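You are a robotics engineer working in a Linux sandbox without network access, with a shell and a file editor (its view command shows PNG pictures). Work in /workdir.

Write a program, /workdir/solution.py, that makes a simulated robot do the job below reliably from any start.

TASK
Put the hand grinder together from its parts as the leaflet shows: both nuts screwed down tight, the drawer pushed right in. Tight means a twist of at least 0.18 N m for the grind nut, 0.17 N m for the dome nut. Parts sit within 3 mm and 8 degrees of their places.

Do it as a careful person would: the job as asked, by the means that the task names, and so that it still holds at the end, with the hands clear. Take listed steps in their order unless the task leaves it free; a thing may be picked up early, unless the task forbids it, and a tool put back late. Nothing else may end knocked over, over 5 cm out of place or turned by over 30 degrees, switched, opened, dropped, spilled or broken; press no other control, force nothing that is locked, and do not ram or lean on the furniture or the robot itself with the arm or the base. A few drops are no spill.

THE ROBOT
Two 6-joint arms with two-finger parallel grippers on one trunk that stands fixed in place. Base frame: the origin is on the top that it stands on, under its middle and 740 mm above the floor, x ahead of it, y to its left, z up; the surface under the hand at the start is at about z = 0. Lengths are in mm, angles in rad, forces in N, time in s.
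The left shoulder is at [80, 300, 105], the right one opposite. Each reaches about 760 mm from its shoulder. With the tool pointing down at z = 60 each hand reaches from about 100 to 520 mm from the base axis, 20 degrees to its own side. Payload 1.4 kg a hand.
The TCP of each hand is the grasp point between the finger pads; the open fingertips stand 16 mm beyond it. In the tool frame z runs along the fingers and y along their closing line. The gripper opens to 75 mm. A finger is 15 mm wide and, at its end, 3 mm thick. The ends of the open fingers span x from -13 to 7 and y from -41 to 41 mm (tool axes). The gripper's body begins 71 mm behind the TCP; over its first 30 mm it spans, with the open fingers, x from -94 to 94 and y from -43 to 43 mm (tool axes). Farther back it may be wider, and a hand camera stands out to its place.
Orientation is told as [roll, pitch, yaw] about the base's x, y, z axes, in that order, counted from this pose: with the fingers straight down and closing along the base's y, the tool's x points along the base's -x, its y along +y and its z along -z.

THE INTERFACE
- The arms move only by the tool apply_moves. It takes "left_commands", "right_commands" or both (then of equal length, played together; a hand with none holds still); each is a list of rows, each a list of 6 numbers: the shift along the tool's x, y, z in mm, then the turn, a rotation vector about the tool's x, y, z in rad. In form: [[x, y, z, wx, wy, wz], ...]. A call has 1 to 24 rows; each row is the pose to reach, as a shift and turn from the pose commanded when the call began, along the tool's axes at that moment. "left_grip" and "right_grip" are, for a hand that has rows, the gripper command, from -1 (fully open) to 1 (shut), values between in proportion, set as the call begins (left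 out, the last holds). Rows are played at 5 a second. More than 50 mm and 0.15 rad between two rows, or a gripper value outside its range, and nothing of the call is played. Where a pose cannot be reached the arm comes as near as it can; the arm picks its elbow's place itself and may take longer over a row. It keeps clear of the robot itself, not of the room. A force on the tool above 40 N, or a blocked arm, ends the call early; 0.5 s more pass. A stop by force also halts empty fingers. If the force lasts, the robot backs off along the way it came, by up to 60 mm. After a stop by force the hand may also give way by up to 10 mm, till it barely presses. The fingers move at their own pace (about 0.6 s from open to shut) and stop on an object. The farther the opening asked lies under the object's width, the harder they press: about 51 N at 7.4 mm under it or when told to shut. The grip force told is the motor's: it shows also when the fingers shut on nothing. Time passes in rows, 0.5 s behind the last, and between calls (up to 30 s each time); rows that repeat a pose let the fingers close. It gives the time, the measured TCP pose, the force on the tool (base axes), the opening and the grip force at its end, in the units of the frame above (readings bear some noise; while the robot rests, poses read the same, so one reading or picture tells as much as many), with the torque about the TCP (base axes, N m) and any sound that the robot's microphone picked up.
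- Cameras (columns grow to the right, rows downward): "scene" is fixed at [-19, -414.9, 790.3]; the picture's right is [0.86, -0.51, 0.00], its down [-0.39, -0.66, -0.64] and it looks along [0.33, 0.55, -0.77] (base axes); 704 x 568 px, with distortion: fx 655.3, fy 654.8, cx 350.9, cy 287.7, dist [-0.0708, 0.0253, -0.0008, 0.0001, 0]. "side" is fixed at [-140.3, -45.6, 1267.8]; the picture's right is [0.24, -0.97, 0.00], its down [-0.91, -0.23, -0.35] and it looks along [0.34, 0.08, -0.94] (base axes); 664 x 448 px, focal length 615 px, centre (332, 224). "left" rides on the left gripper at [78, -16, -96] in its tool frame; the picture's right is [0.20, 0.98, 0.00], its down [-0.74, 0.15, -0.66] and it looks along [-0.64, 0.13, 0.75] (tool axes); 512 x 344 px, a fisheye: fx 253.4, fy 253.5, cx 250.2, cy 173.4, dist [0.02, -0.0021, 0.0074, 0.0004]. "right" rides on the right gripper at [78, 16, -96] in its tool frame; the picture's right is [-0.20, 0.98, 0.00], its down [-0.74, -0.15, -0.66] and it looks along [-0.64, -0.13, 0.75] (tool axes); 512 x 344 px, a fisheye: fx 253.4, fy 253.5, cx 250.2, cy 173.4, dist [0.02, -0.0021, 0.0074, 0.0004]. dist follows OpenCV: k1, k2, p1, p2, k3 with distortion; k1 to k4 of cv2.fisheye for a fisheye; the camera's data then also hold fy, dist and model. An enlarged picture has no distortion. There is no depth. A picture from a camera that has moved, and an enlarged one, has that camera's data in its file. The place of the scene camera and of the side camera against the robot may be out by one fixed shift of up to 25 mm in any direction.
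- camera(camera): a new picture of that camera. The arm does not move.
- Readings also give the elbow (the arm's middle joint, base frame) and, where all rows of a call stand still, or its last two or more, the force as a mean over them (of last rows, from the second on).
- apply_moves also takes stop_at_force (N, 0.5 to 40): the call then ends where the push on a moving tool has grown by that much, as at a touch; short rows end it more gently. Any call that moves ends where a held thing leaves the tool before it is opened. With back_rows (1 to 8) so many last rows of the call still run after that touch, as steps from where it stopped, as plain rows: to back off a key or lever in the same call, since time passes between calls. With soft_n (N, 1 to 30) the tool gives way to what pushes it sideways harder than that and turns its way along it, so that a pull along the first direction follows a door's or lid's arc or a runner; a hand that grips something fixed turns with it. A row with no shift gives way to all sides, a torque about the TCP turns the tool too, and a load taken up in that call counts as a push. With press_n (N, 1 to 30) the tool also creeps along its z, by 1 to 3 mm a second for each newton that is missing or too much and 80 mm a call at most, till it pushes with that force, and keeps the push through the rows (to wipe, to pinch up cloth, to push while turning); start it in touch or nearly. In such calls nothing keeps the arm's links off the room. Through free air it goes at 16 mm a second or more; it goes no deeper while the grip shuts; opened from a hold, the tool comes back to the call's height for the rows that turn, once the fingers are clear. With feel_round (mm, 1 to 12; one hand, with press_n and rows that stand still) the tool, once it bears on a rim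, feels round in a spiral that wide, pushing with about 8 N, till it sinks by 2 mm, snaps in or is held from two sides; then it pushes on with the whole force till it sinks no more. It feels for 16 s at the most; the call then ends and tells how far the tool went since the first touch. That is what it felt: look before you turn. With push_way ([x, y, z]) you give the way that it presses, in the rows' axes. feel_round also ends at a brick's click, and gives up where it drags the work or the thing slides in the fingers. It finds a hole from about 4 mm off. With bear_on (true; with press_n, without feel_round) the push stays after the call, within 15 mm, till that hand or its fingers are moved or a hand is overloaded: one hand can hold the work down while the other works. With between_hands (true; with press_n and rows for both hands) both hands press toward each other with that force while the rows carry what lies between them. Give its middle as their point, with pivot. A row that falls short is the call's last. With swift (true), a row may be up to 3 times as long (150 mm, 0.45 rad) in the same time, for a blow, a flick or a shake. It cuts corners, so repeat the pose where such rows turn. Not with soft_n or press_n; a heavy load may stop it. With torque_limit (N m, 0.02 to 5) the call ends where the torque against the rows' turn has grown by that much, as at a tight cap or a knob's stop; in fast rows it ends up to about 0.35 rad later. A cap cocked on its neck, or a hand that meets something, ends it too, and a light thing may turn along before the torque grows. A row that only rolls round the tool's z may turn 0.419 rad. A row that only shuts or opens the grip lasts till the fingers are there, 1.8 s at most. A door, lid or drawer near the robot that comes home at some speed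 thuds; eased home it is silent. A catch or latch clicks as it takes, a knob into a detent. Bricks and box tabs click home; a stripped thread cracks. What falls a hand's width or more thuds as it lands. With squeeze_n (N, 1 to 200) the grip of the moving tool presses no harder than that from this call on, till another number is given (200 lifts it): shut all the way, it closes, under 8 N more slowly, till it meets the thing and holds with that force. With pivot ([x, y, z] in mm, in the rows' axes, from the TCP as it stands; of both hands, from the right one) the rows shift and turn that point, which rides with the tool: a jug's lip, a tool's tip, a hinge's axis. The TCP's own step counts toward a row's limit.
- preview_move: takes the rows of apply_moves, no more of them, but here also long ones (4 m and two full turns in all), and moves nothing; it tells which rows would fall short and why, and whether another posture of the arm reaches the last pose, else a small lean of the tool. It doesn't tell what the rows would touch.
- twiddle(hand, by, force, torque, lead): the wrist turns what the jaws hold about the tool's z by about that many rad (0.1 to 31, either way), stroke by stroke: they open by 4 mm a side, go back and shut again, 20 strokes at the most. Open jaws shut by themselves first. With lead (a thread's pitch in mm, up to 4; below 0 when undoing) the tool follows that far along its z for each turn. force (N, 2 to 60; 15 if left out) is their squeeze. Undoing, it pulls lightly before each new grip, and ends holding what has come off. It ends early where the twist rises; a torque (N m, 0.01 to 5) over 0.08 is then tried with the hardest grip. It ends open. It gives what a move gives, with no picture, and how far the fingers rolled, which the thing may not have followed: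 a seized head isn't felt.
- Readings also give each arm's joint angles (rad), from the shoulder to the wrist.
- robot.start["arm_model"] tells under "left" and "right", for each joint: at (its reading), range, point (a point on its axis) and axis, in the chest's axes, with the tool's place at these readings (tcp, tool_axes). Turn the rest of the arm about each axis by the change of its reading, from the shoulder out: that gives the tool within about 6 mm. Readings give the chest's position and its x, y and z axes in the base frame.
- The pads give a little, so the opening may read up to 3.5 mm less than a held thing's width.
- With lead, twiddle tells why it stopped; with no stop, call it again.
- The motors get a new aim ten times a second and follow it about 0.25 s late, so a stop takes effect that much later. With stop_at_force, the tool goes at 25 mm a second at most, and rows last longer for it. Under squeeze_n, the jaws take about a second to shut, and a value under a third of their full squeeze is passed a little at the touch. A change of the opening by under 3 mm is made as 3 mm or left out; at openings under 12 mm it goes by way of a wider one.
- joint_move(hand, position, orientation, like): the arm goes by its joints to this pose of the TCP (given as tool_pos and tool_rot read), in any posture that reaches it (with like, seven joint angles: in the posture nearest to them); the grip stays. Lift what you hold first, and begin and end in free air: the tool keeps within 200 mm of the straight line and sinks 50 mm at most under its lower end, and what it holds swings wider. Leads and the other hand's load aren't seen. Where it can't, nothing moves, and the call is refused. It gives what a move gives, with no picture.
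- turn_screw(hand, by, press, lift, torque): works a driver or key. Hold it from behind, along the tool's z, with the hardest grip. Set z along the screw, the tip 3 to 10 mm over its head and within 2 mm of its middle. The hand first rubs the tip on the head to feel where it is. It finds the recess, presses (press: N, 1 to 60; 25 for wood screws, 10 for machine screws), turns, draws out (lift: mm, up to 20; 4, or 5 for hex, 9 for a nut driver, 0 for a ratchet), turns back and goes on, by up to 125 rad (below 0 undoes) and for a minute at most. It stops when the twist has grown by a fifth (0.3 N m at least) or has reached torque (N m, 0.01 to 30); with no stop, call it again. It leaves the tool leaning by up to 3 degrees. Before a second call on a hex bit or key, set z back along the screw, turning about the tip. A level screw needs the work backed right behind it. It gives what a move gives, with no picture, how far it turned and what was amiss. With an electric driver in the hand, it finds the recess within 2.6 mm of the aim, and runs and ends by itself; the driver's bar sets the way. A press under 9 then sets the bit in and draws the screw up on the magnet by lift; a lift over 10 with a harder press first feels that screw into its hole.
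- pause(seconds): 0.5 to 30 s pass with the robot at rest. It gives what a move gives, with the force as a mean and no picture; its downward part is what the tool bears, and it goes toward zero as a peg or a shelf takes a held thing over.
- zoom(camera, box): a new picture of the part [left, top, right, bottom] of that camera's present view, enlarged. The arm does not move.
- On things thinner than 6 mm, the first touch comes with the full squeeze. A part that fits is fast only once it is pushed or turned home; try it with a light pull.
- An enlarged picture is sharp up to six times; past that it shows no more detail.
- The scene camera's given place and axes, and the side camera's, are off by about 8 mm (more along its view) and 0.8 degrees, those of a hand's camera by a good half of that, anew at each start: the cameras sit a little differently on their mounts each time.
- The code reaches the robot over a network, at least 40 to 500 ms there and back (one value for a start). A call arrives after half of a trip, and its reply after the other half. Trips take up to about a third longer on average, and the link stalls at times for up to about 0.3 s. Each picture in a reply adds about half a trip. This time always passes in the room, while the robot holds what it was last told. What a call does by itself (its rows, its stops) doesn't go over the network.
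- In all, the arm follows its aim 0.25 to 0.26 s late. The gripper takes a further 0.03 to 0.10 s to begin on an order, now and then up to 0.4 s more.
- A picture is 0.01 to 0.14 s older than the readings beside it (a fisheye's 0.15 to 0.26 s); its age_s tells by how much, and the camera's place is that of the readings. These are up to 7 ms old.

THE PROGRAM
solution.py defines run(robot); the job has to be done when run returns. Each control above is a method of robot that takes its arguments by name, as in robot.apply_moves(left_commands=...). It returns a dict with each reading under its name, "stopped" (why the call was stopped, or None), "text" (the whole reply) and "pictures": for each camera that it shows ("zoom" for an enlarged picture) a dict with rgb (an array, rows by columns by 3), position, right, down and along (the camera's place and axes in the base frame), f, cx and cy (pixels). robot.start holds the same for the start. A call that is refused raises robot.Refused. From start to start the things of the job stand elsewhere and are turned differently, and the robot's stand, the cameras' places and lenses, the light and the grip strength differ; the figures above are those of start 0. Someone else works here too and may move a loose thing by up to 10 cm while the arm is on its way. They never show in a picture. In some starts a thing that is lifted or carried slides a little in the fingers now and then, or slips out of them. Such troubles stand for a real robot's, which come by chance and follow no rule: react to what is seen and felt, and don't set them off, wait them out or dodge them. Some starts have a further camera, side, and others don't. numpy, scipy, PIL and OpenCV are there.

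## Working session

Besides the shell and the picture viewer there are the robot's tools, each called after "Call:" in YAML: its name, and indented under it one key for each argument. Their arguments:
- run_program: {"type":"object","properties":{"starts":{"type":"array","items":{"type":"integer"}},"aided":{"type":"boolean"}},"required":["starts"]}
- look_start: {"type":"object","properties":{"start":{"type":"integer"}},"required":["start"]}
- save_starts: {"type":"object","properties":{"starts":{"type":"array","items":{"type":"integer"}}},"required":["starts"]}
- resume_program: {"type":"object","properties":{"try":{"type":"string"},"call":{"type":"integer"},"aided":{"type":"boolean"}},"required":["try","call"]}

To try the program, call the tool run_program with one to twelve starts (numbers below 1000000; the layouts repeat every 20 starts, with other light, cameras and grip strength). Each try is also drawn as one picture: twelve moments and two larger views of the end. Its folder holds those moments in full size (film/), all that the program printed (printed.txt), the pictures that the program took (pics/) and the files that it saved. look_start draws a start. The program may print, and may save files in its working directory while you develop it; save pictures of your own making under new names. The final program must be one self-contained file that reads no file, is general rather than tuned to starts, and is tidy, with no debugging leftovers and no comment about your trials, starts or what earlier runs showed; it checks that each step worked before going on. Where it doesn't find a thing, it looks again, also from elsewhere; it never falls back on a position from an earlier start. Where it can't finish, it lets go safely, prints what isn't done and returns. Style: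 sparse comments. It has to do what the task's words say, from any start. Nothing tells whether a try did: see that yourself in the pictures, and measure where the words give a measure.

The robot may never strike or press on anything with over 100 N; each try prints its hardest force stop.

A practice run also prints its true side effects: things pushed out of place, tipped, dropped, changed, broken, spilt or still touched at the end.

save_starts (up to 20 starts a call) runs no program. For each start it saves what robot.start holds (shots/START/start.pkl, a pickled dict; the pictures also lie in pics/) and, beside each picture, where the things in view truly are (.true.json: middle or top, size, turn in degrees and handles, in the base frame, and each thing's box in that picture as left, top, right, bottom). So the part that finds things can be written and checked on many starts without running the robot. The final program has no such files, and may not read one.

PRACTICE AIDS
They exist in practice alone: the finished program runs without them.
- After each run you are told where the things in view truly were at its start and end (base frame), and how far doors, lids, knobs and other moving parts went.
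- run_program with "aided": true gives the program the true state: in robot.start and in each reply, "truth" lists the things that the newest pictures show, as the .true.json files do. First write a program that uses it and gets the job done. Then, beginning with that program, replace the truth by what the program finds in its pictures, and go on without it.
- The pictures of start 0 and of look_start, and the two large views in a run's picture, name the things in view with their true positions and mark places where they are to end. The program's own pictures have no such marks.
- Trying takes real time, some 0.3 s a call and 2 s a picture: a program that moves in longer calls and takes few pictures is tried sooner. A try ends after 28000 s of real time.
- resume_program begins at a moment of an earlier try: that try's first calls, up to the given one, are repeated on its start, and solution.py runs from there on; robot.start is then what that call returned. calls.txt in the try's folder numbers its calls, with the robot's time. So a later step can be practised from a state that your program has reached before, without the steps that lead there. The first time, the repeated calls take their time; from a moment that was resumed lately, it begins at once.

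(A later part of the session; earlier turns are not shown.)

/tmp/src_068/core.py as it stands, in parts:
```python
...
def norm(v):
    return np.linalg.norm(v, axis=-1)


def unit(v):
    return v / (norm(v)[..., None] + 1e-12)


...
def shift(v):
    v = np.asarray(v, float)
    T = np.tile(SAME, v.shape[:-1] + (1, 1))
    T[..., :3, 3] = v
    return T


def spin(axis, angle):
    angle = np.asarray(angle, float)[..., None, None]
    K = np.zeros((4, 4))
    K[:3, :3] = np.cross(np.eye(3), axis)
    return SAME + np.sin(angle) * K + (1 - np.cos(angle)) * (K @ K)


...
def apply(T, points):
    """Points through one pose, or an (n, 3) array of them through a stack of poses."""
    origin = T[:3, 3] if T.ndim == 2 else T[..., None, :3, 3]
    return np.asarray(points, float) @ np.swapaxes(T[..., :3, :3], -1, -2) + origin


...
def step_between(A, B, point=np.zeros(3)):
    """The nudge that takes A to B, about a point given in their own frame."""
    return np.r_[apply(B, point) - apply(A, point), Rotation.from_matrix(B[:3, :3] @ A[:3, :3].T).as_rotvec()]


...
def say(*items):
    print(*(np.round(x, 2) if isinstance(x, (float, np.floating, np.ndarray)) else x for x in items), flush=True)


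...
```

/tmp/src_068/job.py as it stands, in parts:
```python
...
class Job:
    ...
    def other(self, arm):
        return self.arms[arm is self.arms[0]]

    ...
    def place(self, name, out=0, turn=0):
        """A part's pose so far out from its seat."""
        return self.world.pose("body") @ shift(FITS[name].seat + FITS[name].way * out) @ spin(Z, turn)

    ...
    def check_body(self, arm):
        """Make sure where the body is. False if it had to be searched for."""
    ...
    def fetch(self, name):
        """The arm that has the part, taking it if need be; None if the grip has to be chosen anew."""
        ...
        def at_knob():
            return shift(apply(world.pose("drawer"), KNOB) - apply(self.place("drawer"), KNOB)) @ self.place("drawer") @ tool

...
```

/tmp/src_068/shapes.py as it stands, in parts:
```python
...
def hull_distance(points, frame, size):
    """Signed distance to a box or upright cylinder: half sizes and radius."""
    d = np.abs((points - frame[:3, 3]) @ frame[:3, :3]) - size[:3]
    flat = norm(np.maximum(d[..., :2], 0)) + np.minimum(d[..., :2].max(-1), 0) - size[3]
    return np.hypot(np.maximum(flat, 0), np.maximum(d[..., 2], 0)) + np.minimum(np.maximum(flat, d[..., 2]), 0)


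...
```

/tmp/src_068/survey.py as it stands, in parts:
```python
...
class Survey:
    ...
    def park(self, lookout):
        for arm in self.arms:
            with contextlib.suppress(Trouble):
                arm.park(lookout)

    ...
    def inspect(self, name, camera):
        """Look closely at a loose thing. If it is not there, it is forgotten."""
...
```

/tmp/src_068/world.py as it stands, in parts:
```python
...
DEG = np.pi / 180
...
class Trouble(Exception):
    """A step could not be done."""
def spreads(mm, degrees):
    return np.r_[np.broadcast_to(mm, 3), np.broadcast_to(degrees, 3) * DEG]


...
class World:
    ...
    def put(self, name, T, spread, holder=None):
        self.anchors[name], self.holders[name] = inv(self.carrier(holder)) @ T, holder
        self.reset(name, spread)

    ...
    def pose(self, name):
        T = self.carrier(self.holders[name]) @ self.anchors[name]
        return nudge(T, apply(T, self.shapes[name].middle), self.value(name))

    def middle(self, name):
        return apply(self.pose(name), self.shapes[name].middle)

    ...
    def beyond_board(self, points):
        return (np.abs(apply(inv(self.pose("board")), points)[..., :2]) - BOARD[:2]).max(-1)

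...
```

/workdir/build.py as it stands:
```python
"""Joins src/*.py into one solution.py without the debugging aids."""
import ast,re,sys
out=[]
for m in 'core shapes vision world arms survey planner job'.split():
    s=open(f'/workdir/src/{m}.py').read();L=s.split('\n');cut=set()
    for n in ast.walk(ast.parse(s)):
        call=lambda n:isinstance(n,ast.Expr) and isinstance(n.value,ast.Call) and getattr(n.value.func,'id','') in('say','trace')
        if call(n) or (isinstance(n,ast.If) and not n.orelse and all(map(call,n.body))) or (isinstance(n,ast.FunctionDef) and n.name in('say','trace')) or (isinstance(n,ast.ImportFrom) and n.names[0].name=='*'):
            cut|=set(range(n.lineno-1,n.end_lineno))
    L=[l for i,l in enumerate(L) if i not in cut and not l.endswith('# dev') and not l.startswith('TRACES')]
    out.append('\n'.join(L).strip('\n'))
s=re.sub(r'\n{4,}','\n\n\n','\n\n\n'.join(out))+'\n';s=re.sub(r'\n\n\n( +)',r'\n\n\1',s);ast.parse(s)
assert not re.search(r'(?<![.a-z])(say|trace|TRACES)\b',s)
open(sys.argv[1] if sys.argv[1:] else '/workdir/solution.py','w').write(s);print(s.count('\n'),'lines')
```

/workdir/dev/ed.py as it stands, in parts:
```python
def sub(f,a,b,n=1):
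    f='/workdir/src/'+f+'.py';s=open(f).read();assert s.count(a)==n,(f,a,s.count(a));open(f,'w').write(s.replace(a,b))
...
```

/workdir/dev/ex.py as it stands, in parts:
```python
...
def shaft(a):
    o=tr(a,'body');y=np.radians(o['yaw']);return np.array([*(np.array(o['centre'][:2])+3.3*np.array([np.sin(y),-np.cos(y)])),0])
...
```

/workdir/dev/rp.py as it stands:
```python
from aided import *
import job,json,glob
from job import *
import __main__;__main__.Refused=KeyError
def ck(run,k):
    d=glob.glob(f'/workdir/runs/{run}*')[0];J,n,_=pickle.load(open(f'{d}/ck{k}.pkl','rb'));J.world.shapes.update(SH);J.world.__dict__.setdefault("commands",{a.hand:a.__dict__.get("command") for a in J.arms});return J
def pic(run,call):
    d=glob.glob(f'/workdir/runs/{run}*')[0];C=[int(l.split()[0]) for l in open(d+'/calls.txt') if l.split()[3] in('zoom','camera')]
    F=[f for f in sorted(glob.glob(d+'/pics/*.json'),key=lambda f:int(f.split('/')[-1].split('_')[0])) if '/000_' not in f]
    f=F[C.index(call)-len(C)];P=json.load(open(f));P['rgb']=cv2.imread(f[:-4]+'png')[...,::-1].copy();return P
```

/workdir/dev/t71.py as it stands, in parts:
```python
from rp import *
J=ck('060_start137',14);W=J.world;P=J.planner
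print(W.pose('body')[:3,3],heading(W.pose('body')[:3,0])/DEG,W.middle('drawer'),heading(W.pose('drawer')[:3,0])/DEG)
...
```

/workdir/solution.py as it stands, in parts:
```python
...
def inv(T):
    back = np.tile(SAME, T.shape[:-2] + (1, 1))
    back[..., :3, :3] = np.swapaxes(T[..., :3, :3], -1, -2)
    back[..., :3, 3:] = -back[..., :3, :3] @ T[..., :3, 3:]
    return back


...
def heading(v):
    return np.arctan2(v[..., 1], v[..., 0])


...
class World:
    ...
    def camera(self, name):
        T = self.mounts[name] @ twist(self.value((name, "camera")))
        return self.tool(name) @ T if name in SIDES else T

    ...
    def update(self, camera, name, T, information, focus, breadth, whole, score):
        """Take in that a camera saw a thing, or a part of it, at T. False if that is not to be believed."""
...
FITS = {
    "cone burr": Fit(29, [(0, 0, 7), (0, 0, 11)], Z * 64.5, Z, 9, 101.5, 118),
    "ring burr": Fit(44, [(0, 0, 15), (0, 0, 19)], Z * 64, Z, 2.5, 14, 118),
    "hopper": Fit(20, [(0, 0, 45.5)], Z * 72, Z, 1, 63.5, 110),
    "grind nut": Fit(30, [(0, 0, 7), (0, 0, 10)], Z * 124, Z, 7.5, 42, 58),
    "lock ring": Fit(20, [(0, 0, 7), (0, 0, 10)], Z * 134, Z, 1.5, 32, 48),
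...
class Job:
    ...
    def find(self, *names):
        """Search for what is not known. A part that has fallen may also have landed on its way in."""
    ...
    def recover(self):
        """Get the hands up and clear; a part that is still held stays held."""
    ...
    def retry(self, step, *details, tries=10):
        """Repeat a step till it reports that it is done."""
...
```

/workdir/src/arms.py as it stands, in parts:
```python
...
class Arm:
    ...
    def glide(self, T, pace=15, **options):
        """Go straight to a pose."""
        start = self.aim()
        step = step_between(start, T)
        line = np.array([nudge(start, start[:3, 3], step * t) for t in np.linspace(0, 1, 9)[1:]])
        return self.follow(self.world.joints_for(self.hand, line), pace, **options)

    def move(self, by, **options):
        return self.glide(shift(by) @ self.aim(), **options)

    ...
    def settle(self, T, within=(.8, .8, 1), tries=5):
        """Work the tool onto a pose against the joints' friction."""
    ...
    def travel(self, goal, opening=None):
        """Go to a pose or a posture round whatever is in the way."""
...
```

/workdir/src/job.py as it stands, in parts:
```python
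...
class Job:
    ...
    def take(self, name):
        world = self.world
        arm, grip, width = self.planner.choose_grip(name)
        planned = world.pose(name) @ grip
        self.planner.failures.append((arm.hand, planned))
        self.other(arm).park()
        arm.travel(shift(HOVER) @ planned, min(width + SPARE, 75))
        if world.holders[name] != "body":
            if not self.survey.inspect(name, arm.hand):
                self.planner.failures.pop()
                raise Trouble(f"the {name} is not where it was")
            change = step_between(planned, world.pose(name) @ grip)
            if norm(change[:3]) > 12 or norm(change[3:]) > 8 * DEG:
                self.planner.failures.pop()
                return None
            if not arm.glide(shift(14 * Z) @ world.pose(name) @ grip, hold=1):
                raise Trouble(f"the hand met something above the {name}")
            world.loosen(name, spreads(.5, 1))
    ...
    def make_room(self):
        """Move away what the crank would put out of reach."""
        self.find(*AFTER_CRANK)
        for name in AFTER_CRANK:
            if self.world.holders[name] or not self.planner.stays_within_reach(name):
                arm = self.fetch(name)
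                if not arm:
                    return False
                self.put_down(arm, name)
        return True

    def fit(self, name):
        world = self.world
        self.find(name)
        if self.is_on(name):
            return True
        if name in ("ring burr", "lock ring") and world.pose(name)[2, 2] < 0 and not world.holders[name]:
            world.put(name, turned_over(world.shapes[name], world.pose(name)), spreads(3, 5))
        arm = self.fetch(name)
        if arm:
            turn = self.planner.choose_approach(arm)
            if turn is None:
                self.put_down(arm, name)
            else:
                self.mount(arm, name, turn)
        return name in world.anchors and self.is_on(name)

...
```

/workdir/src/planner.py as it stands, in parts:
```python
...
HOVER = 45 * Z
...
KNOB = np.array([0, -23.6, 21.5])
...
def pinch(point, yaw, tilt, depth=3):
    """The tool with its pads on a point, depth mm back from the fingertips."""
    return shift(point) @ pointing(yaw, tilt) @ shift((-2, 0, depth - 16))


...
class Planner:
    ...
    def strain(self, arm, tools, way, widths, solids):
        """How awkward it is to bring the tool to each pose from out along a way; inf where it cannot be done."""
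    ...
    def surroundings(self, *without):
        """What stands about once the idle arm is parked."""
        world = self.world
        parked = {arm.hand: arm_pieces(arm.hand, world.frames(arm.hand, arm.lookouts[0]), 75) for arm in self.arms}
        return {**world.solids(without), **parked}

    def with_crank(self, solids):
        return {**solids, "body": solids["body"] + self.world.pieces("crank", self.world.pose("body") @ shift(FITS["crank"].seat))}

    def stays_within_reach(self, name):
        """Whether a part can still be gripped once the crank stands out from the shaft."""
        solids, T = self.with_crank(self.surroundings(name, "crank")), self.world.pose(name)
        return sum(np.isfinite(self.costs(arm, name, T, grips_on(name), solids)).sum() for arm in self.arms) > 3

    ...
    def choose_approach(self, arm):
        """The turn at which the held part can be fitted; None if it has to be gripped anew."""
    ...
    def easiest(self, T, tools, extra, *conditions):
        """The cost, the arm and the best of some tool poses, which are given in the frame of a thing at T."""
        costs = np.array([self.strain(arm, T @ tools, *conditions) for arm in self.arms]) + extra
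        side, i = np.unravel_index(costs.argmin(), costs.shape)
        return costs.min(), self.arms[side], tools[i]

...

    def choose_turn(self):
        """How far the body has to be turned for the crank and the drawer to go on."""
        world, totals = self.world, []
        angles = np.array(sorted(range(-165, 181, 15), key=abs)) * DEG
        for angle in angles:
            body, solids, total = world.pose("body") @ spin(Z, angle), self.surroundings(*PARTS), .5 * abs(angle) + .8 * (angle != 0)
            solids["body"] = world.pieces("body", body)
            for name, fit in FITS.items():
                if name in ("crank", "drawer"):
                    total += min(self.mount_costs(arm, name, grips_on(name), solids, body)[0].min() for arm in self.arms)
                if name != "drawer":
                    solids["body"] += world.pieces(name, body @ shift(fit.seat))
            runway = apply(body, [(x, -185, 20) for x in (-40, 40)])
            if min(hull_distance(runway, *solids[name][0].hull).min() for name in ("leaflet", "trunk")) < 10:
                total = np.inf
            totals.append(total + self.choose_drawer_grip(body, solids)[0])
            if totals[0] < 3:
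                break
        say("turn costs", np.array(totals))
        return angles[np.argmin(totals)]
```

```bash
cd /workdir; grep -n "def inspect" -A32 src/survey.py; grep -n "def put\b" -A16 src/world.py; grep -n "def laid" -A14 src/world.py; grep -n "def drop" -A10 src/world.py; grep -n "def beyond_board" -A6 src/world.py; grep -n "def solids" -A12 src/world.py
PYTHONPATH=dev python3 - <<'E'
from ed import *
sub('planner','''    def stays_within_reach(self, name):
        """Whether a part can still be gripped once the crank stands out from the shaft."""
        solids, T = self.with_crank(self.surroundings(name, "crank")), self.world.pose(name)
''','''    def stays_within_reach(self, name, moved=0 * Z):
        """Whether a part can still be gripped once the crank stands out from the shaft."""
        solids, T = self.with_crank(self.surroundings(name, "crank")), shift(moved) @ self.world.pose(name)
''')
sub('planner','''    def choose_turn(self):
''','''    def choose_pull(self):
        """The arm, the grip on the knob and the way that slide the loose drawer to where its box can be gripped, or None."""
        T, solids = self.world.pose("drawer"), self.surroundings("drawer")
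        roll, tilt = np.array(list(itertools.product(np.linspace(-.6, .6, 7), (.4, .55, .7, .85)))).T
        tools = shift(KNOB) @ spin(Y, roll) @ pinch(0 * Z, np.pi / 2, tilt, 4)
        for length in range(45, 110, 20):
            runway = apply(T, [(x, -y, 7) for x in (-38, 0, 38) for y in range(10, length + 40, 10)])
            if min(hull_distance(runway, *piece.hull).min() for pieces in solids.values() for piece in pieces) < 1:
                break
            way = -length * unit(T[:3, 1] * (1, 1, 0))
            if self.stays_within_reach("drawer", way) and self.stays_within_reach("drawer", .75 * way):
                after = np.array([self.strain(arm, shift(way) @ T @ tools, HOVER, (18, 42), solids) for arm in self.arms])
                cost, arm, grip = self.easiest(T, tools, after + np.abs(roll), HOVER, (18, 42), solids)
                if cost < 5:
                    return arm, grip, way
        return None

    def choose_turn(self):
''')
sub('job','''    def fit(self, name):
''','''    def pull_drawer_clear(self, arm, grip, way):
        """Slide the loose drawer out of a tight spot by its knob."""
        world = self.world
        planned = world.pose("drawer") @ grip
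        self.planner.failures.append((arm.hand, planned))
        self.other(arm).park()
        arm.travel(shift(HOVER) @ planned, 42)
        if not self.survey.inspect("drawer", arm.hand) or norm(step_between(planned, world.pose("drawer") @ grip)[:3]) > 12:
            self.planner.failures.pop()
            raise Trouble("the drawer is not where it was")
        goal = world.pose("drawer") @ grip
        if not arm.glide(goal, hold=1):
            raise Trouble("the hand met something at the drawer's knob")
        arm.settle(goal, (1.5, 1.5, 1.5))
        arm.grip(0, 6, squeeze_n=20)
        say("pull", arm.hand, arm.width, way)
        if 12 < arm.width < 20:
            arm.move(way + 2 * Z, pace=6, hold=1)
            world.put("drawer", shift(step_between(goal, arm.pose)[:3] * (1, 1, 0)) @ world.pose("drawer"), spreads(3, 5))
            self.planner.failures.pop()
        arm.grip(44)
        arm.move(HOVER)
        self.survey.inspect("drawer", arm.hand)

    def fit(self, name):
''')
sub('job','''        arm = self.fetch(name)
        if arm:
            turn = self.planner.choose_approach(arm)
''','''        if name == "drawer" and not world.holders[name] and not self.planner.stays_within_reach(name):
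            pull = self.planner.choose_pull()
            if pull:
                return self.pull_drawer_clear(*pull)
        arm = self.fetch(name)
        if arm:
            turn = self.planner.choose_approach(arm)
''')
sub('job','''        self.other(arm).park()
        arm.travel(shift(HOVER) @ at_knob(), 38)
        if not self.check_body(arm):
            return False
''','''        self.planner.failures.append((arm.hand, self.place("drawer") @ tool))
        self.other(arm).park()
        arm.travel(shift(HOVER) @ at_knob(), 38)
        self.planner.failures.pop()
        if not self.check_body(arm):
            return False
''')
E
cd dev; cat > t73.py <<'E'
from rp import *
import time,planner
J=ck('060_start137',14);W=J.world;P=J.planner
B=W.pose('body')[:3,3];z=W.middle('drawer')[2]
rng=np.random.default_rng(0)
for dx,dy,yaw in [(17,-134,-61),(17,-140,-61),(30,-130,-82),(10,-125,-90),(40,-125,-100),(17,-150,-30),(17,-160,-61)]:
    T=spin(Z,yaw*DEG);m=np.r_[B[:2]+(dx,dy),z]
    T=shift(m-apply(T,W.shapes['drawer'].middle))@T
    W.put('drawer',T,spreads(1,1));t=time.time()
    ok=P.stays_within_reach('drawer');p=P.choose_pull()
    print(dx,dy,yaw,ok,p and (p[0].hand,np.round(p[1][:3,2],2),np.round(p[2]),W.beyond_board((m+p[2])[None])),round(time.time()-t,1))
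E
timeout 100 python3 t73.py
```

```text
264:    def inspect(self, name, camera):
265-        """Look closely at a loose thing. If it is not there, it is forgotten."""
266-        world, shape = self.world, self.world.shapes[name]
267-        picture = world.picture(camera, world.middle(name), shape.radius + 20) or world.picture(camera)
268-        score, _, T, *_ = self.recognise(name, camera, picture, world.middle(name), 20)
269-        if name in TWINS and not world.holders.get(TWINS[name]):
270-            rival = self.recognise(TWINS[name], camera, picture, world.middle(name), 20)
271-            say("twin", name, score, rival[0])
272-            if rival[0] > max(score + .15, .68) and norm(rival[2][:2, 3] - world.middle(name)[:2]) < 15:
273-                world.forget(name)
274-                self.accept(*rival[1:])
275-                return False
276-        alike = world.pose(name)[:3, 2] @ T[:3, 2] > .97 and (name in (*TINTS, "hopper") or world.pose(name)[:3, 0] @ T[:3, 0] > .97)
277-        least = max(score - BONUS.get(name, 0) - (.2 if alike else .06), FOUND)
278-        world.loosen(name, spreads(2, 3))
279-        kept = world.measure(camera, picture, name, least=least)
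280-        say("inspect", name, score, kept, alike, world.surprise)
281-        if score > .5 and kept < least:
282-            self.accept(name, T, camera, picture)
283-        elif kept > FOUND:
284-            world.rest(name)
285-        else:
286-            self.misses.append(world.middle(name))
287-            world.forget(name)
288-        return name in world.anchors
289-
290-    def find_body_again(self):
291-        """Search for the body, with all that is on it."""
292-        world, bare = self.world, self.world.shapes["body"]
293-        self.park(0)
294-        on = {name: inv(world.pose("body")) @ world.pose(name) for name in world.anchors if world.holders[name] == "body"}
295-        world.shapes["body"] = Shape(sum((world.pieces(*item) for item in on.items()), BODY))
296-        world.shapes["body"].middle = bare.middle
81:    def put(self, name, T, spread, holder=None):
82-        self.anchors[name], self.holders[name] = inv(self.carrier(holder)) @ T, holder
83-        self.reset(name, spread)
84-
85-    def forget(self, name):
86-        self.anchors.pop(name, None)
87-
88-    def note(self, reply):
89-        """Take in the readings. A stop of either hand makes the measured poses of both the commanded ones."""
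90-        self.reply = reply
91-        for hand in SIDES:
92-            if reply.get("stopped"):
93-                self.commands[hand] = read_tool(reply, hand)
94-            self.widths[hand] = reply[hand + "_width"]
95-            self.note_tool(hand, read_tool(reply, hand))
96-
97-    def note_tool(self, hand, reading):
239:    def laid(self, name, T):
240-        return shift(-Z * self.drop(name, T)) @ T
241-
242-    def rest(self, name):
243-        """Take in that a thing lies on something, and lies flat, as far as it seems to."""
244-        T, slot = self.pose(name), self.slots[name]
245-        turn = np.cross(T[:3, 2], Z * np.sign(T[2, 2]))
246-        flat = norm(turn) < min(7 * DEG, 3.5 / self.shapes[name].radius + 2 * DEG)
247-        level = nudge(T, self.middle(name), np.r_[0, 0, 0, turn * flat])
248-        near, far = sorted((self.drop(name, level, margin) for margin in (-8, 5)), key=abs)
249-        slack = 3 * np.sqrt(self.doubt[slot[2], slot[2]]) + 1
250-        rows = np.flatnonzero([0, 0, abs(near) < slack and (abs(far - near) < 1 or abs(far) > slack), flat, flat])
251-        noise = np.diag(spreads(.4 if flat else 1.5, .2)[rows] ** 2)
252-        self.absorb(np.eye(len(self.state))[slot[rows]], np.r_[0, 0, -near, turn][rows], noise)
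253-
234:    def drop(self, name, T, margin=-2):
235-        """How far a thing at T is above the board or the table."""
236-        points = apply(T, self.shapes[name].start)
237-        return (points[:, 2] - BOARD[2] * (self.beyond_board(points) < margin)).min()
238-
239-    def laid(self, name, T):
240-        return shift(-Z * self.drop(name, T)) @ T
241-
242-    def rest(self, name):
243-        """Take in that a thing lies on something, and lies flat, as far as it seems to."""
244-        T, slot = self.pose(name), self.slots[name]
231:    def beyond_board(self, points):
232-        return (np.abs(apply(inv(self.pose("board")), points)[..., :2]) - BOARD[:2]).max(-1)
233-
234-    def drop(self, name, T, margin=-2):
235-        """How far a thing at T is above the board or the table."""
236-        points = apply(T, self.shapes[name].start)
237-        return (points[:, 2] - BOARD[2] * (self.beyond_board(points) < margin)).min()
143:    def solids(self, without=()):
144-        """All that stands about, by name, as pieces in the base frame."""
145-        found = {hand: arm_pieces(hand, self.frames(hand, self.joints[hand]), self.widths[hand]) for hand in SIDES}
146-        found.update({name: self.pieces(name, self.pose(name)) for name in self.anchors}, trunk=[TRUNK])
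147-        return {name: pieces for name, pieces in found.items() if name not in without}
148-
149-    def screen(self, camera, without=()):
150-        """A test of which points the camera cannot see."""
151-        solids = self.solids({"board", *without})
152-        if camera in solids:
153-            solids[camera].pop()
154-        if "fingers" in without:
155-            del solids[self.holders["fingers"]][:2]
17 -134 -61 False ('right', array([ 0.  ,  0.64, -0.76]), array([-39., -22.,  -0.]), array([-99.51])) 0.3
17 -140 -61 False ('right', array([ 0.  ,  0.64, -0.76]), array([-39., -22.,  -0.]), array([-93.58])) 0.3
30 -130 -82 False ('right', array([-0.3 ,  0.64, -0.7 ]), array([-84., -12.,  -0.]), array([-100.83])) 0.4
10 -125 -90 False ('right', array([-0.3 ,  0.64, -0.7 ]), array([-45.,  -0.,  -0.]), array([-122.24])) 0.3
40 -125 -100 False None 0.3
17 -150 -30 True ('right', array([ 0.  ,  0.39, -0.92]), array([-22., -39.,  -0.]), array([-64.27])) 0.2
17 -160 -61 False ('right', array([-0.18,  0.39, -0.9 ]), array([-39., -22.,  -0.]), array([-73.79])) 0.2
```

```bash
cd /workdir; python3 build.py; python3 dev/lint.py; cp solution.py /tmp/built_075.py; wc -l solution.py; cat >> solution.py <<'E'


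def run(robot):
    J = Job(robot)
    J.retry(J.survey.begin, tries=3)
    for k in range(2):
        J.find("drawer")
        p = J.planner.choose_pull()
        print(J.world.middle("drawer"), heading(J.world.pose("drawer")[:3, 0]) / DEG, p and (p[0].hand, p[1][:3, 2], p[2]))
        if not p:
            break
        try:
            J.pull_drawer_clear(*p)
            print("after", J.world.middle("drawer"), heading(J.world.pose("drawer")[:3, 0]) / DEG, len(J.planner.failures))
            break
        except Trouble as t:
            print(t)
            J.recover()
E
```

```text
2106 lines
unused globals set()
unused attrs set()
unknown attrs {'WANDER'}
longest [139, 140, 142, 144, 148] double blanks in class 0
2106 solution.py
```

Call:
resume_program:
  try: "073_start177"
  call: 0

```text
refused: call: 1 to 586 in that try
```

Call:
resume_program:
  try: "073_start177"
  call: 1

```text
start 177: the program crashed; ended at 1 s after 0 calls; force stops 0; side effects: none; picture: runs/074_start177/film.png
truly, at the start (base frame, mm): hand grinder body middle [363.0, -5.0, 93.0], turned -82.0 degrees; cone burr middle [263.0, -25.0, 21.0], turned 173.0 degrees; ring burr middle [238.0, 147.0, 20.0], turned 85.0 degrees; copper hopper middle [399.0, 211.0, 36.0], turned -169.0 degrees; lock ring middle [276.0, -189.0, 15.0], turned 159.0 degrees; hand grinder crank middle [312.0, -171.0, 28.0], turned -82.0 degrees; hand grinder drawer middle [418.0, -164.0, 31.0], turned -82.0 degrees; grind nut middle [194.0, -72.0, 15.0], turned 55.0 degrees; dome nut middle [256.0, -240.0, 20.0], turned -82.0 degrees; green staff t-shirt middle [338.0, 461.0, 40.0], its own corners (two of the hem, then the upper outer ends) [[415.0, 361.0, 2.0],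 [218.0, 462.0, 2.0], [225.0, 446.0, 19.0], [390.0, 469.0, 1.0]], the middle of its top edge [259.0, 507.0, 11.0], 14% lying open; grinder parts board middle [325.0, -11.0, 5.0], turned -82.0 degrees; grinder leaflet middle [600.0, -8.0, 133.0], turned -82.0 degrees; coffee filter bag middle [798.0, 139.0, 168.0], turned 108.0 degrees; label printer cover middle [772.0, 476.0, 246.0], turned to -0.0 degrees (shut 0.0, open 100.0)
truly, at the end (base frame, mm): hand grinder body middle [363.0, -5.0, 93.0], turned -82.0 degrees; cone burr middle [263.0, -25.0, 21.0], turned 173.0 degrees; ring burr middle [238.0, 147.0, 20.0], turned 85.0 degrees; copper hopper middle [399.0, 211.0, 36.0], turned -169.0 degrees; lock ring middle [276.0, -189.0, 15.0], turned 159.0 degrees; hand grinder crank middle [312.0, -171.0, 28.0], turned -82.0 degrees; hand grinder drawer middle [418.0, -164.0, 31.0], turned -82.0 degrees; grind nut middle [194.0, -72.0, 15.0], turned 55.0 degrees; dome nut middle [256.0, -240.0, 20.0], turned -82.0 degrees; green staff t-shirt middle [338.0, 461.0, 40.0], its own corners (two of the hem, then the upper outer ends) [[415.0, 361.0, 2.0], [218.0, 462.0, 2.0], [225.0, 446.0, 19.0], [390.0, 469.0, 1.0]], the middle of its top edge [259.0, 507.0, 11.0], 14% lying open; grinder parts board middle [325.0, -11.0, 5.0], turned -82.0 degrees; grinder leaflet middle [600.0, -8.0, 133.0], turned -82.0 degrees; coffee filter bag middle [798.0, 139.0, 168.0], turned 108.0 degrees; label printer cover middle [772.0, 476.0, 246.0], turned to -0.0 degrees (shut 0.0, open 100.0)
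truly, parts that move: label printer cover turns from 0 (shut) to 100 (open) degrees: -0 at the start, -0 to -0 on the way, -0 at the end
Traceback (most recent call last):
  File "solution.py", line 2110, in run
    J = Job(robot)
  File "solution.py", line 1543, in __init__
    self.world = World(robot)
                 ~~~~~^^^^^^^
  File "solution.py", line 513, in __init__
    self.mounts[hand] = inv(read_tool(robot.start, hand)) @ self.mounts[hand]
                                                            ~~~~~~~~~~~^^^^^^
KeyError: 'left'
```

```bash
cd /workdir; python3 - <<'E'
s=open('solution.py').read()
s=s.replace('''    J = Job(robot)
''','''    pics = {}
    for c in ("scene", "left", "right"):
        pics.update(robot.camera(camera=c)["pictures"])
    robot.start["pictures"] = pics
    J = Job(robot)
''')
s=s.replace('''        p = J.planner.choose_pull()
''','''        J.planner.stays_within_reach = lambda *a: True
        p = J.planner.choose_pull()
        if not p:
            for n in FITS:
                if n in J.world.anchors and n != "drawer":
                    q = apply(inv(J.world.pose("drawer")), J.world.middle(n))
                    print(n, q)
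''')
open('solution.py','w').write(s)
E
cd dev; cat > t74.py <<'E'
from rp import *
for r in sorted(glob.glob('/workdir/runs/0[56]*/ck1.pkl'))[-24:]:
    try:
        J=ck(r.split('/')[-2],1);P=J.planner;P.stays_within_reach=lambda *a:True
        p=P.choose_pull();print(r.split('/')[-2],p and (p[0].hand,np.round(p[1][:3,2],2),np.round(p[2])))
    except Exception as e: print(r,repr(e))
E
timeout 60 python3 t74.py
```

```text
057_start131 ('right', array([ 0.  ,  0.39, -0.92]), array([-45.,  -2.,   0.]))
058_start122 None
058_start126 None
058_start127 ('right', array([ 0.  ,  0.39, -0.92]), array([-45.,   5.,   0.]))
058_start128 ('right', array([ 0.18,  0.39, -0.9 ]), array([ 14., -43.,   0.]))
058_start130 None
058_start132 ('left', array([-0.18,  0.39, -0.9 ]), array([-30.,  34.,   0.]))
058_start133 ('left', array([-0.52,  0.39, -0.76]), array([-20.,  83.,   0.]))
058_start134 ('left', array([ 0.36,  0.39, -0.85]), array([-44.,   9.,   0.]))
058_start136 ('right', array([ 0.  ,  0.39, -0.92]), array([  1., -45.,   0.]))
058_start143 None
058_start145 None
060_start126 None
060_start135 None
060_start136 ('right', array([ 0.  ,  0.39, -0.92]), array([  1., -45.,  -0.]))
060_start137 None
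060_start138 None
060_start139 None
060_start140 ('right', array([ 0.  ,  0.39, -0.92]), array([-44.,   9.,   0.]))
060_start141 None
060_start142 None
060_start144 ('right', array([ 0.  ,  0.39, -0.92]), array([-45.,   5.,  -0.]))
060_start146 None
060_start147 ('right', array([ 0.  ,  0.39, -0.92]), array([-45.,   4.,   0.]))
```

Call:
resume_program:
  try: "073_start174"
  call: 1

```text
start 174: the program ran to its end; ended at 95 s after 47 calls; force stops 0; side effects: none; picture: runs/075_start174/film.png
truly, at the start (base frame, mm): hand grinder body middle [419.0, 69.0, 93.0], turned -83.0 degrees; cone burr middle [324.0, 96.0, 21.0], turned 161.0 degrees; ring burr middle [152.0, 163.0, 15.0], turned -110.0 degrees; copper hopper middle [345.0, 196.0, 36.0], turned -79.0 degrees; lock ring middle [240.0, 70.0, 15.0], turned -63.0 degrees; hand grinder crank middle [308.0, -172.0, 28.0], turned -84.0 degrees; hand grinder drawer middle [401.0, -138.0, 31.0], turned -102.0 degrees; grind nut middle [208.0, -59.0, 15.0], turned -28.0 degrees; dome nut middle [219.0, -225.0, 20.0], turned 53.0 degrees; green staff t-shirt middle [341.0, 445.0, 40.0], its own corners (two of the hem, then the upper outer ends) [[416.0, 344.0, 2.0], [221.0, 448.0, 2.0], [228.0, 432.0, 19.0], [393.0, 452.0, 1.0]], the middle of its top edge [263.0, 492.0, 11.0], 14% lying open; grinder parts board middle [327.0, -12.0, 5.0], turned -84.0 degrees; grinder leaflet middle [600.0, -5.0, 133.0], turned -84.0 degrees; label printer cover middle [775.0, 454.0, 246.0], turned to -0.0 degrees (shut 0.0, open 100.0); coffee filter bag middle [797.0, 117.0, 168.0], turned 107.0 degrees
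truly, at the end (base frame, mm): hand grinder body middle [419.0, 69.0, 93.0], turned -83.0 degrees; cone burr middle [324.0, 96.0, 21.0], turned 161.0 degrees; ring burr middle [152.0, 163.0, 15.0], turned -110.0 degrees; copper hopper middle [345.0, 196.0, 36.0], turned -79.0 degrees; lock ring middle [240.0, 70.0, 15.0], turned -63.0 degrees; hand grinder crank middle [308.0, -172.0, 28.0], turned -84.0 degrees; hand grinder drawer middle [369.0, -56.0, 31.0], turned -106.0 degrees; grind nut middle [208.0, -59.0, 15.0], turned -28.0 degrees; dome nut middle [219.0, -225.0, 20.0], turned 53.0 degrees; grinder parts board middle [327.0, -12.0, 5.0], turned -84.0 degrees; grinder leaflet middle [600.0, -5.0, 133.0], turned -84.0 degrees
truly, parts that move: label printer cover turns from 0 (shut) to 100 (open) degrees: -0 at the start, -0 to -0 on the way, -0 at the end
[ 398.11950802 -132.33111076   30.10743986] -102.27666092779994 ('left', array([ 0.35867805,  0.38941834, -0.84835335]), array([-43.97095392,   9.56844875,   0.        ]))
the drawer is not where it was
[379.35585502 -91.3534846   30.16509159] -103.7559376560479 ('left', array([ 4.32341210e-17,  3.89418342e-01, -9.21060994e-01]), array([-43.70928579,  10.70038952,  -0.        ]))
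the drawer is not where it was
```

```bash
cd /workdir; sed -i 's/    for k in range(2):$/    for k in range(5):/' solution.py; diff solution.py /tmp/built_075.py | head -5
```

```text
2107,2134d2106
< 
< 
< def run(robot):
<     pics = {}
```

Call:
resume_program:
  try: "073_start176"
  call: 1

```text
start 176: the program ran to its end; ended at 102 s after 62 calls; force stops 0; side effects: none; picture: runs/076_start176/film.png
truly, at the start (base frame, mm): hand grinder body middle [370.0, 90.0, 93.0], turned -88.0 degrees; cone burr middle [328.0, 187.0, 21.0], turned 23.0 degrees; ring burr middle [398.0, 222.0, 20.0], turned -168.0 degrees; copper hopper middle [249.0, 110.0, 36.0], turned -94.0 degrees; lock ring middle [216.0, 34.0, 15.0], turned 133.0 degrees; hand grinder crank middle [234.0, 255.0, 28.0], turned 5.0 degrees; hand grinder drawer middle [394.0, -60.0, 31.0], turned 2.0 degrees; grind nut middle [280.0, -4.0, 15.0], turned 158.0 degrees; dome nut middle [183.0, -124.0, 14.0], turned 91.0 degrees; grinder parts board middle [332.0, 89.0, 5.0], turned -88.0 degrees; green staff t-shirt middle [414.0, 535.0, 40.0], its own corners (two of the hem, then the upper outer ends) [[477.0, 426.0, 2.0], [296.0, 554.0, 2.0], [301.0, 537.0, 19.0], [467.0, 536.0, 1.0]], the middle of its top edge [343.0, 592.0, 11.0], 14% lying open; grinder leaflet middle [613.0, 76.0, 133.0], turned -92.0 degrees; label roll middle [832.0, 385.0, 189.0], turned 88.0 degrees
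truly, at the end (base frame, mm): hand grinder body middle [370.0, 90.0, 93.0], turned -88.0 degrees; cone burr middle [328.0, 187.0, 21.0], turned 23.0 degrees; ring burr middle [398.0, 222.0, 20.0], turned -168.0 degrees; copper hopper middle [249.0, 110.0, 36.0], turned -94.0 degrees; lock ring middle [216.0, 34.0, 15.0], turned 133.0 degrees; hand grinder crank middle [234.0, 255.0, 28.0], turned 5.0 degrees; hand grinder drawer middle [395.0, -98.0, 31.0], turned 2.0 degrees; grind nut middle [280.0, -4.0, 15.0], turned 158.0 degrees; dome nut middle [183.0, -124.0, 14.0], turned 91.0 degrees; grinder parts board middle [332.0, 89.0, 5.0], turned -88.0 degrees; grinder leaflet middle [613.0, 76.0, 133.0], turned -92.0 degrees
[397.15012034 -59.39670063  30.12293386] 0.9780193948651583 ('right', array([ 4.32341210e-17,  3.89418342e-01, -9.21060994e-01]), array([  0.76821693, -44.99344222,   0.        ]))
after [397.49341185 -99.37208902  30.16745877] 1.9034096213511542 0
```

```bash
cd /workdir; cp /tmp/built_075.py solution.py; tail -5 solution.py; grep -nE "say\(|# dev|open\(|pickle|traceback|truth" solution.py; python3 -c "import runpy;print(runpy.run_path('solution.py')['run'])"; diff /tmp/built_073.py solution.py
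```

```text
        self.survey.park(0)


def run(robot):
    Job(robot).run()
<function run at 0x7f73a89514e0>
1316c1316
<         edges = [(np.interp(z, FINGER[:, 4], x), 0, z) for x in FINGER.T[:2] for z in range(-59, 17, 3)]
---
>         edges = [(np.interp(z, FINGER[:, 4], x), y, z) for x in FINGER.T[:2] for y in (-33, 33) for z in range(-59, 17, 3)]
1370c1370
<     def stays_within_reach(self, name):
---
>     def stays_within_reach(self, name, moved=0 * Z):
1372c1372
<         solids, T = self.with_crank(self.surroundings(name, "crank")), self.world.pose(name)
---
>         solids, T = self.with_crank(self.surroundings(name, "crank")), shift(moved) @ self.world.pose(name)
1487c1487,1506
<         return self.easiest(body @ shift(FITS["drawer"].seat), tools, np.abs(roll), -55 * body[:3, 1], (18, 42), solids)
---
>         home, way = body @ shift(FITS["drawer"].seat), -55 * body[:3, 1]
>         room = np.array([joint_room(self.world.joints_for(arm.hand, shift(HOVER + way) @ home @ tools)) for arm in self.arms])
>         return self.easiest(home, tools, np.abs(roll) + np.where(room > .08, 0, np.inf), way, (18, 42), solids)
> 
>     def choose_pull(self):
>         """The arm, the grip on the knob and the way that slide the loose drawer to where its box can be gripped, or None."""
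>         T, solids = self.world.pose("drawer"), self.surroundings("drawer")
>         roll, tilt = np.array(list(itertools.product(np.linspace(-.6, .6, 7), (.4, .55, .7, .85)))).T
>         tools = shift(KNOB) @ spin(Y, roll) @ pinch(0 * Z, np.pi / 2, tilt, 4)
>         for length in range(45, 110, 20):
>             runway = apply(T, [(x, -y, 7) for x in (-38, 0, 38) for y in range(10, length + 40, 10)])
>             if min(hull_distance(runway, *piece.hull).min() for pieces in solids.values() for piece in pieces) < 1:
>                 break
>             way = -length * unit(T[:3, 1] * (1, 1, 0))
>             if self.stays_within_reach("drawer", way) and self.stays_within_reach("drawer", .75 * way):
>                 after = np.array([self.strain(arm, shift(way) @ T @ tools, HOVER, (18, 42), solids) for arm in self.arms])
>                 cost, arm, grip = self.easiest(T, tools, after + np.abs(roll), HOVER, (18, 42), solids)
>                 if cost < 5:
>                     return arm, grip, way
>         return None
1793a1813,1835
>     def pull_drawer_clear(self, arm, grip, way):
>         """Slide the loose drawer out of a tight spot by its knob."""
>         world = self.world
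>         planned = world.pose("drawer") @ grip
>         self.planner.failures.append((arm.hand, planned))
>         self.other(arm).park()
>         arm.travel(shift(HOVER) @ planned, 42)
>         if not self.survey.inspect("drawer", arm.hand) or norm(step_between(planned, world.pose("drawer") @ grip)[:3]) > 12:
>             self.planner.failures.pop()
>             raise Trouble("the drawer is not where it was")
>         goal = world.pose("drawer") @ grip
>         if not arm.glide(goal, hold=1):
>             raise Trouble("the hand met something at the drawer's knob")
>         arm.settle(goal, (1.5, 1.5, 1.5))
>         arm.grip(0, 6, squeeze_n=20)
>         if 12 < arm.width < 20:
>             arm.move(way + 2 * Z, pace=6, hold=1)
>             world.put("drawer", shift(step_between(goal, arm.pose)[:3] * (1, 1, 0)) @ world.pose("drawer"), spreads(3, 5))
>             self.planner.failures.pop()
>         arm.grip(44)
>         arm.move(HOVER)
>         self.survey.inspect("drawer", arm.hand)
> 
1800a1843,1846
>         if name == "drawer" and not world.holders[name] and not self.planner.stays_within_reach(name):
>             pull = self.planner.choose_pull()
>             if pull:
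>                 return self.pull_drawer_clear(*pull)
1971a2018
>         self.planner.failures.append((arm.hand, self.place("drawer") @ tool))
1973a2021
>         self.planner.failures.pop()
```

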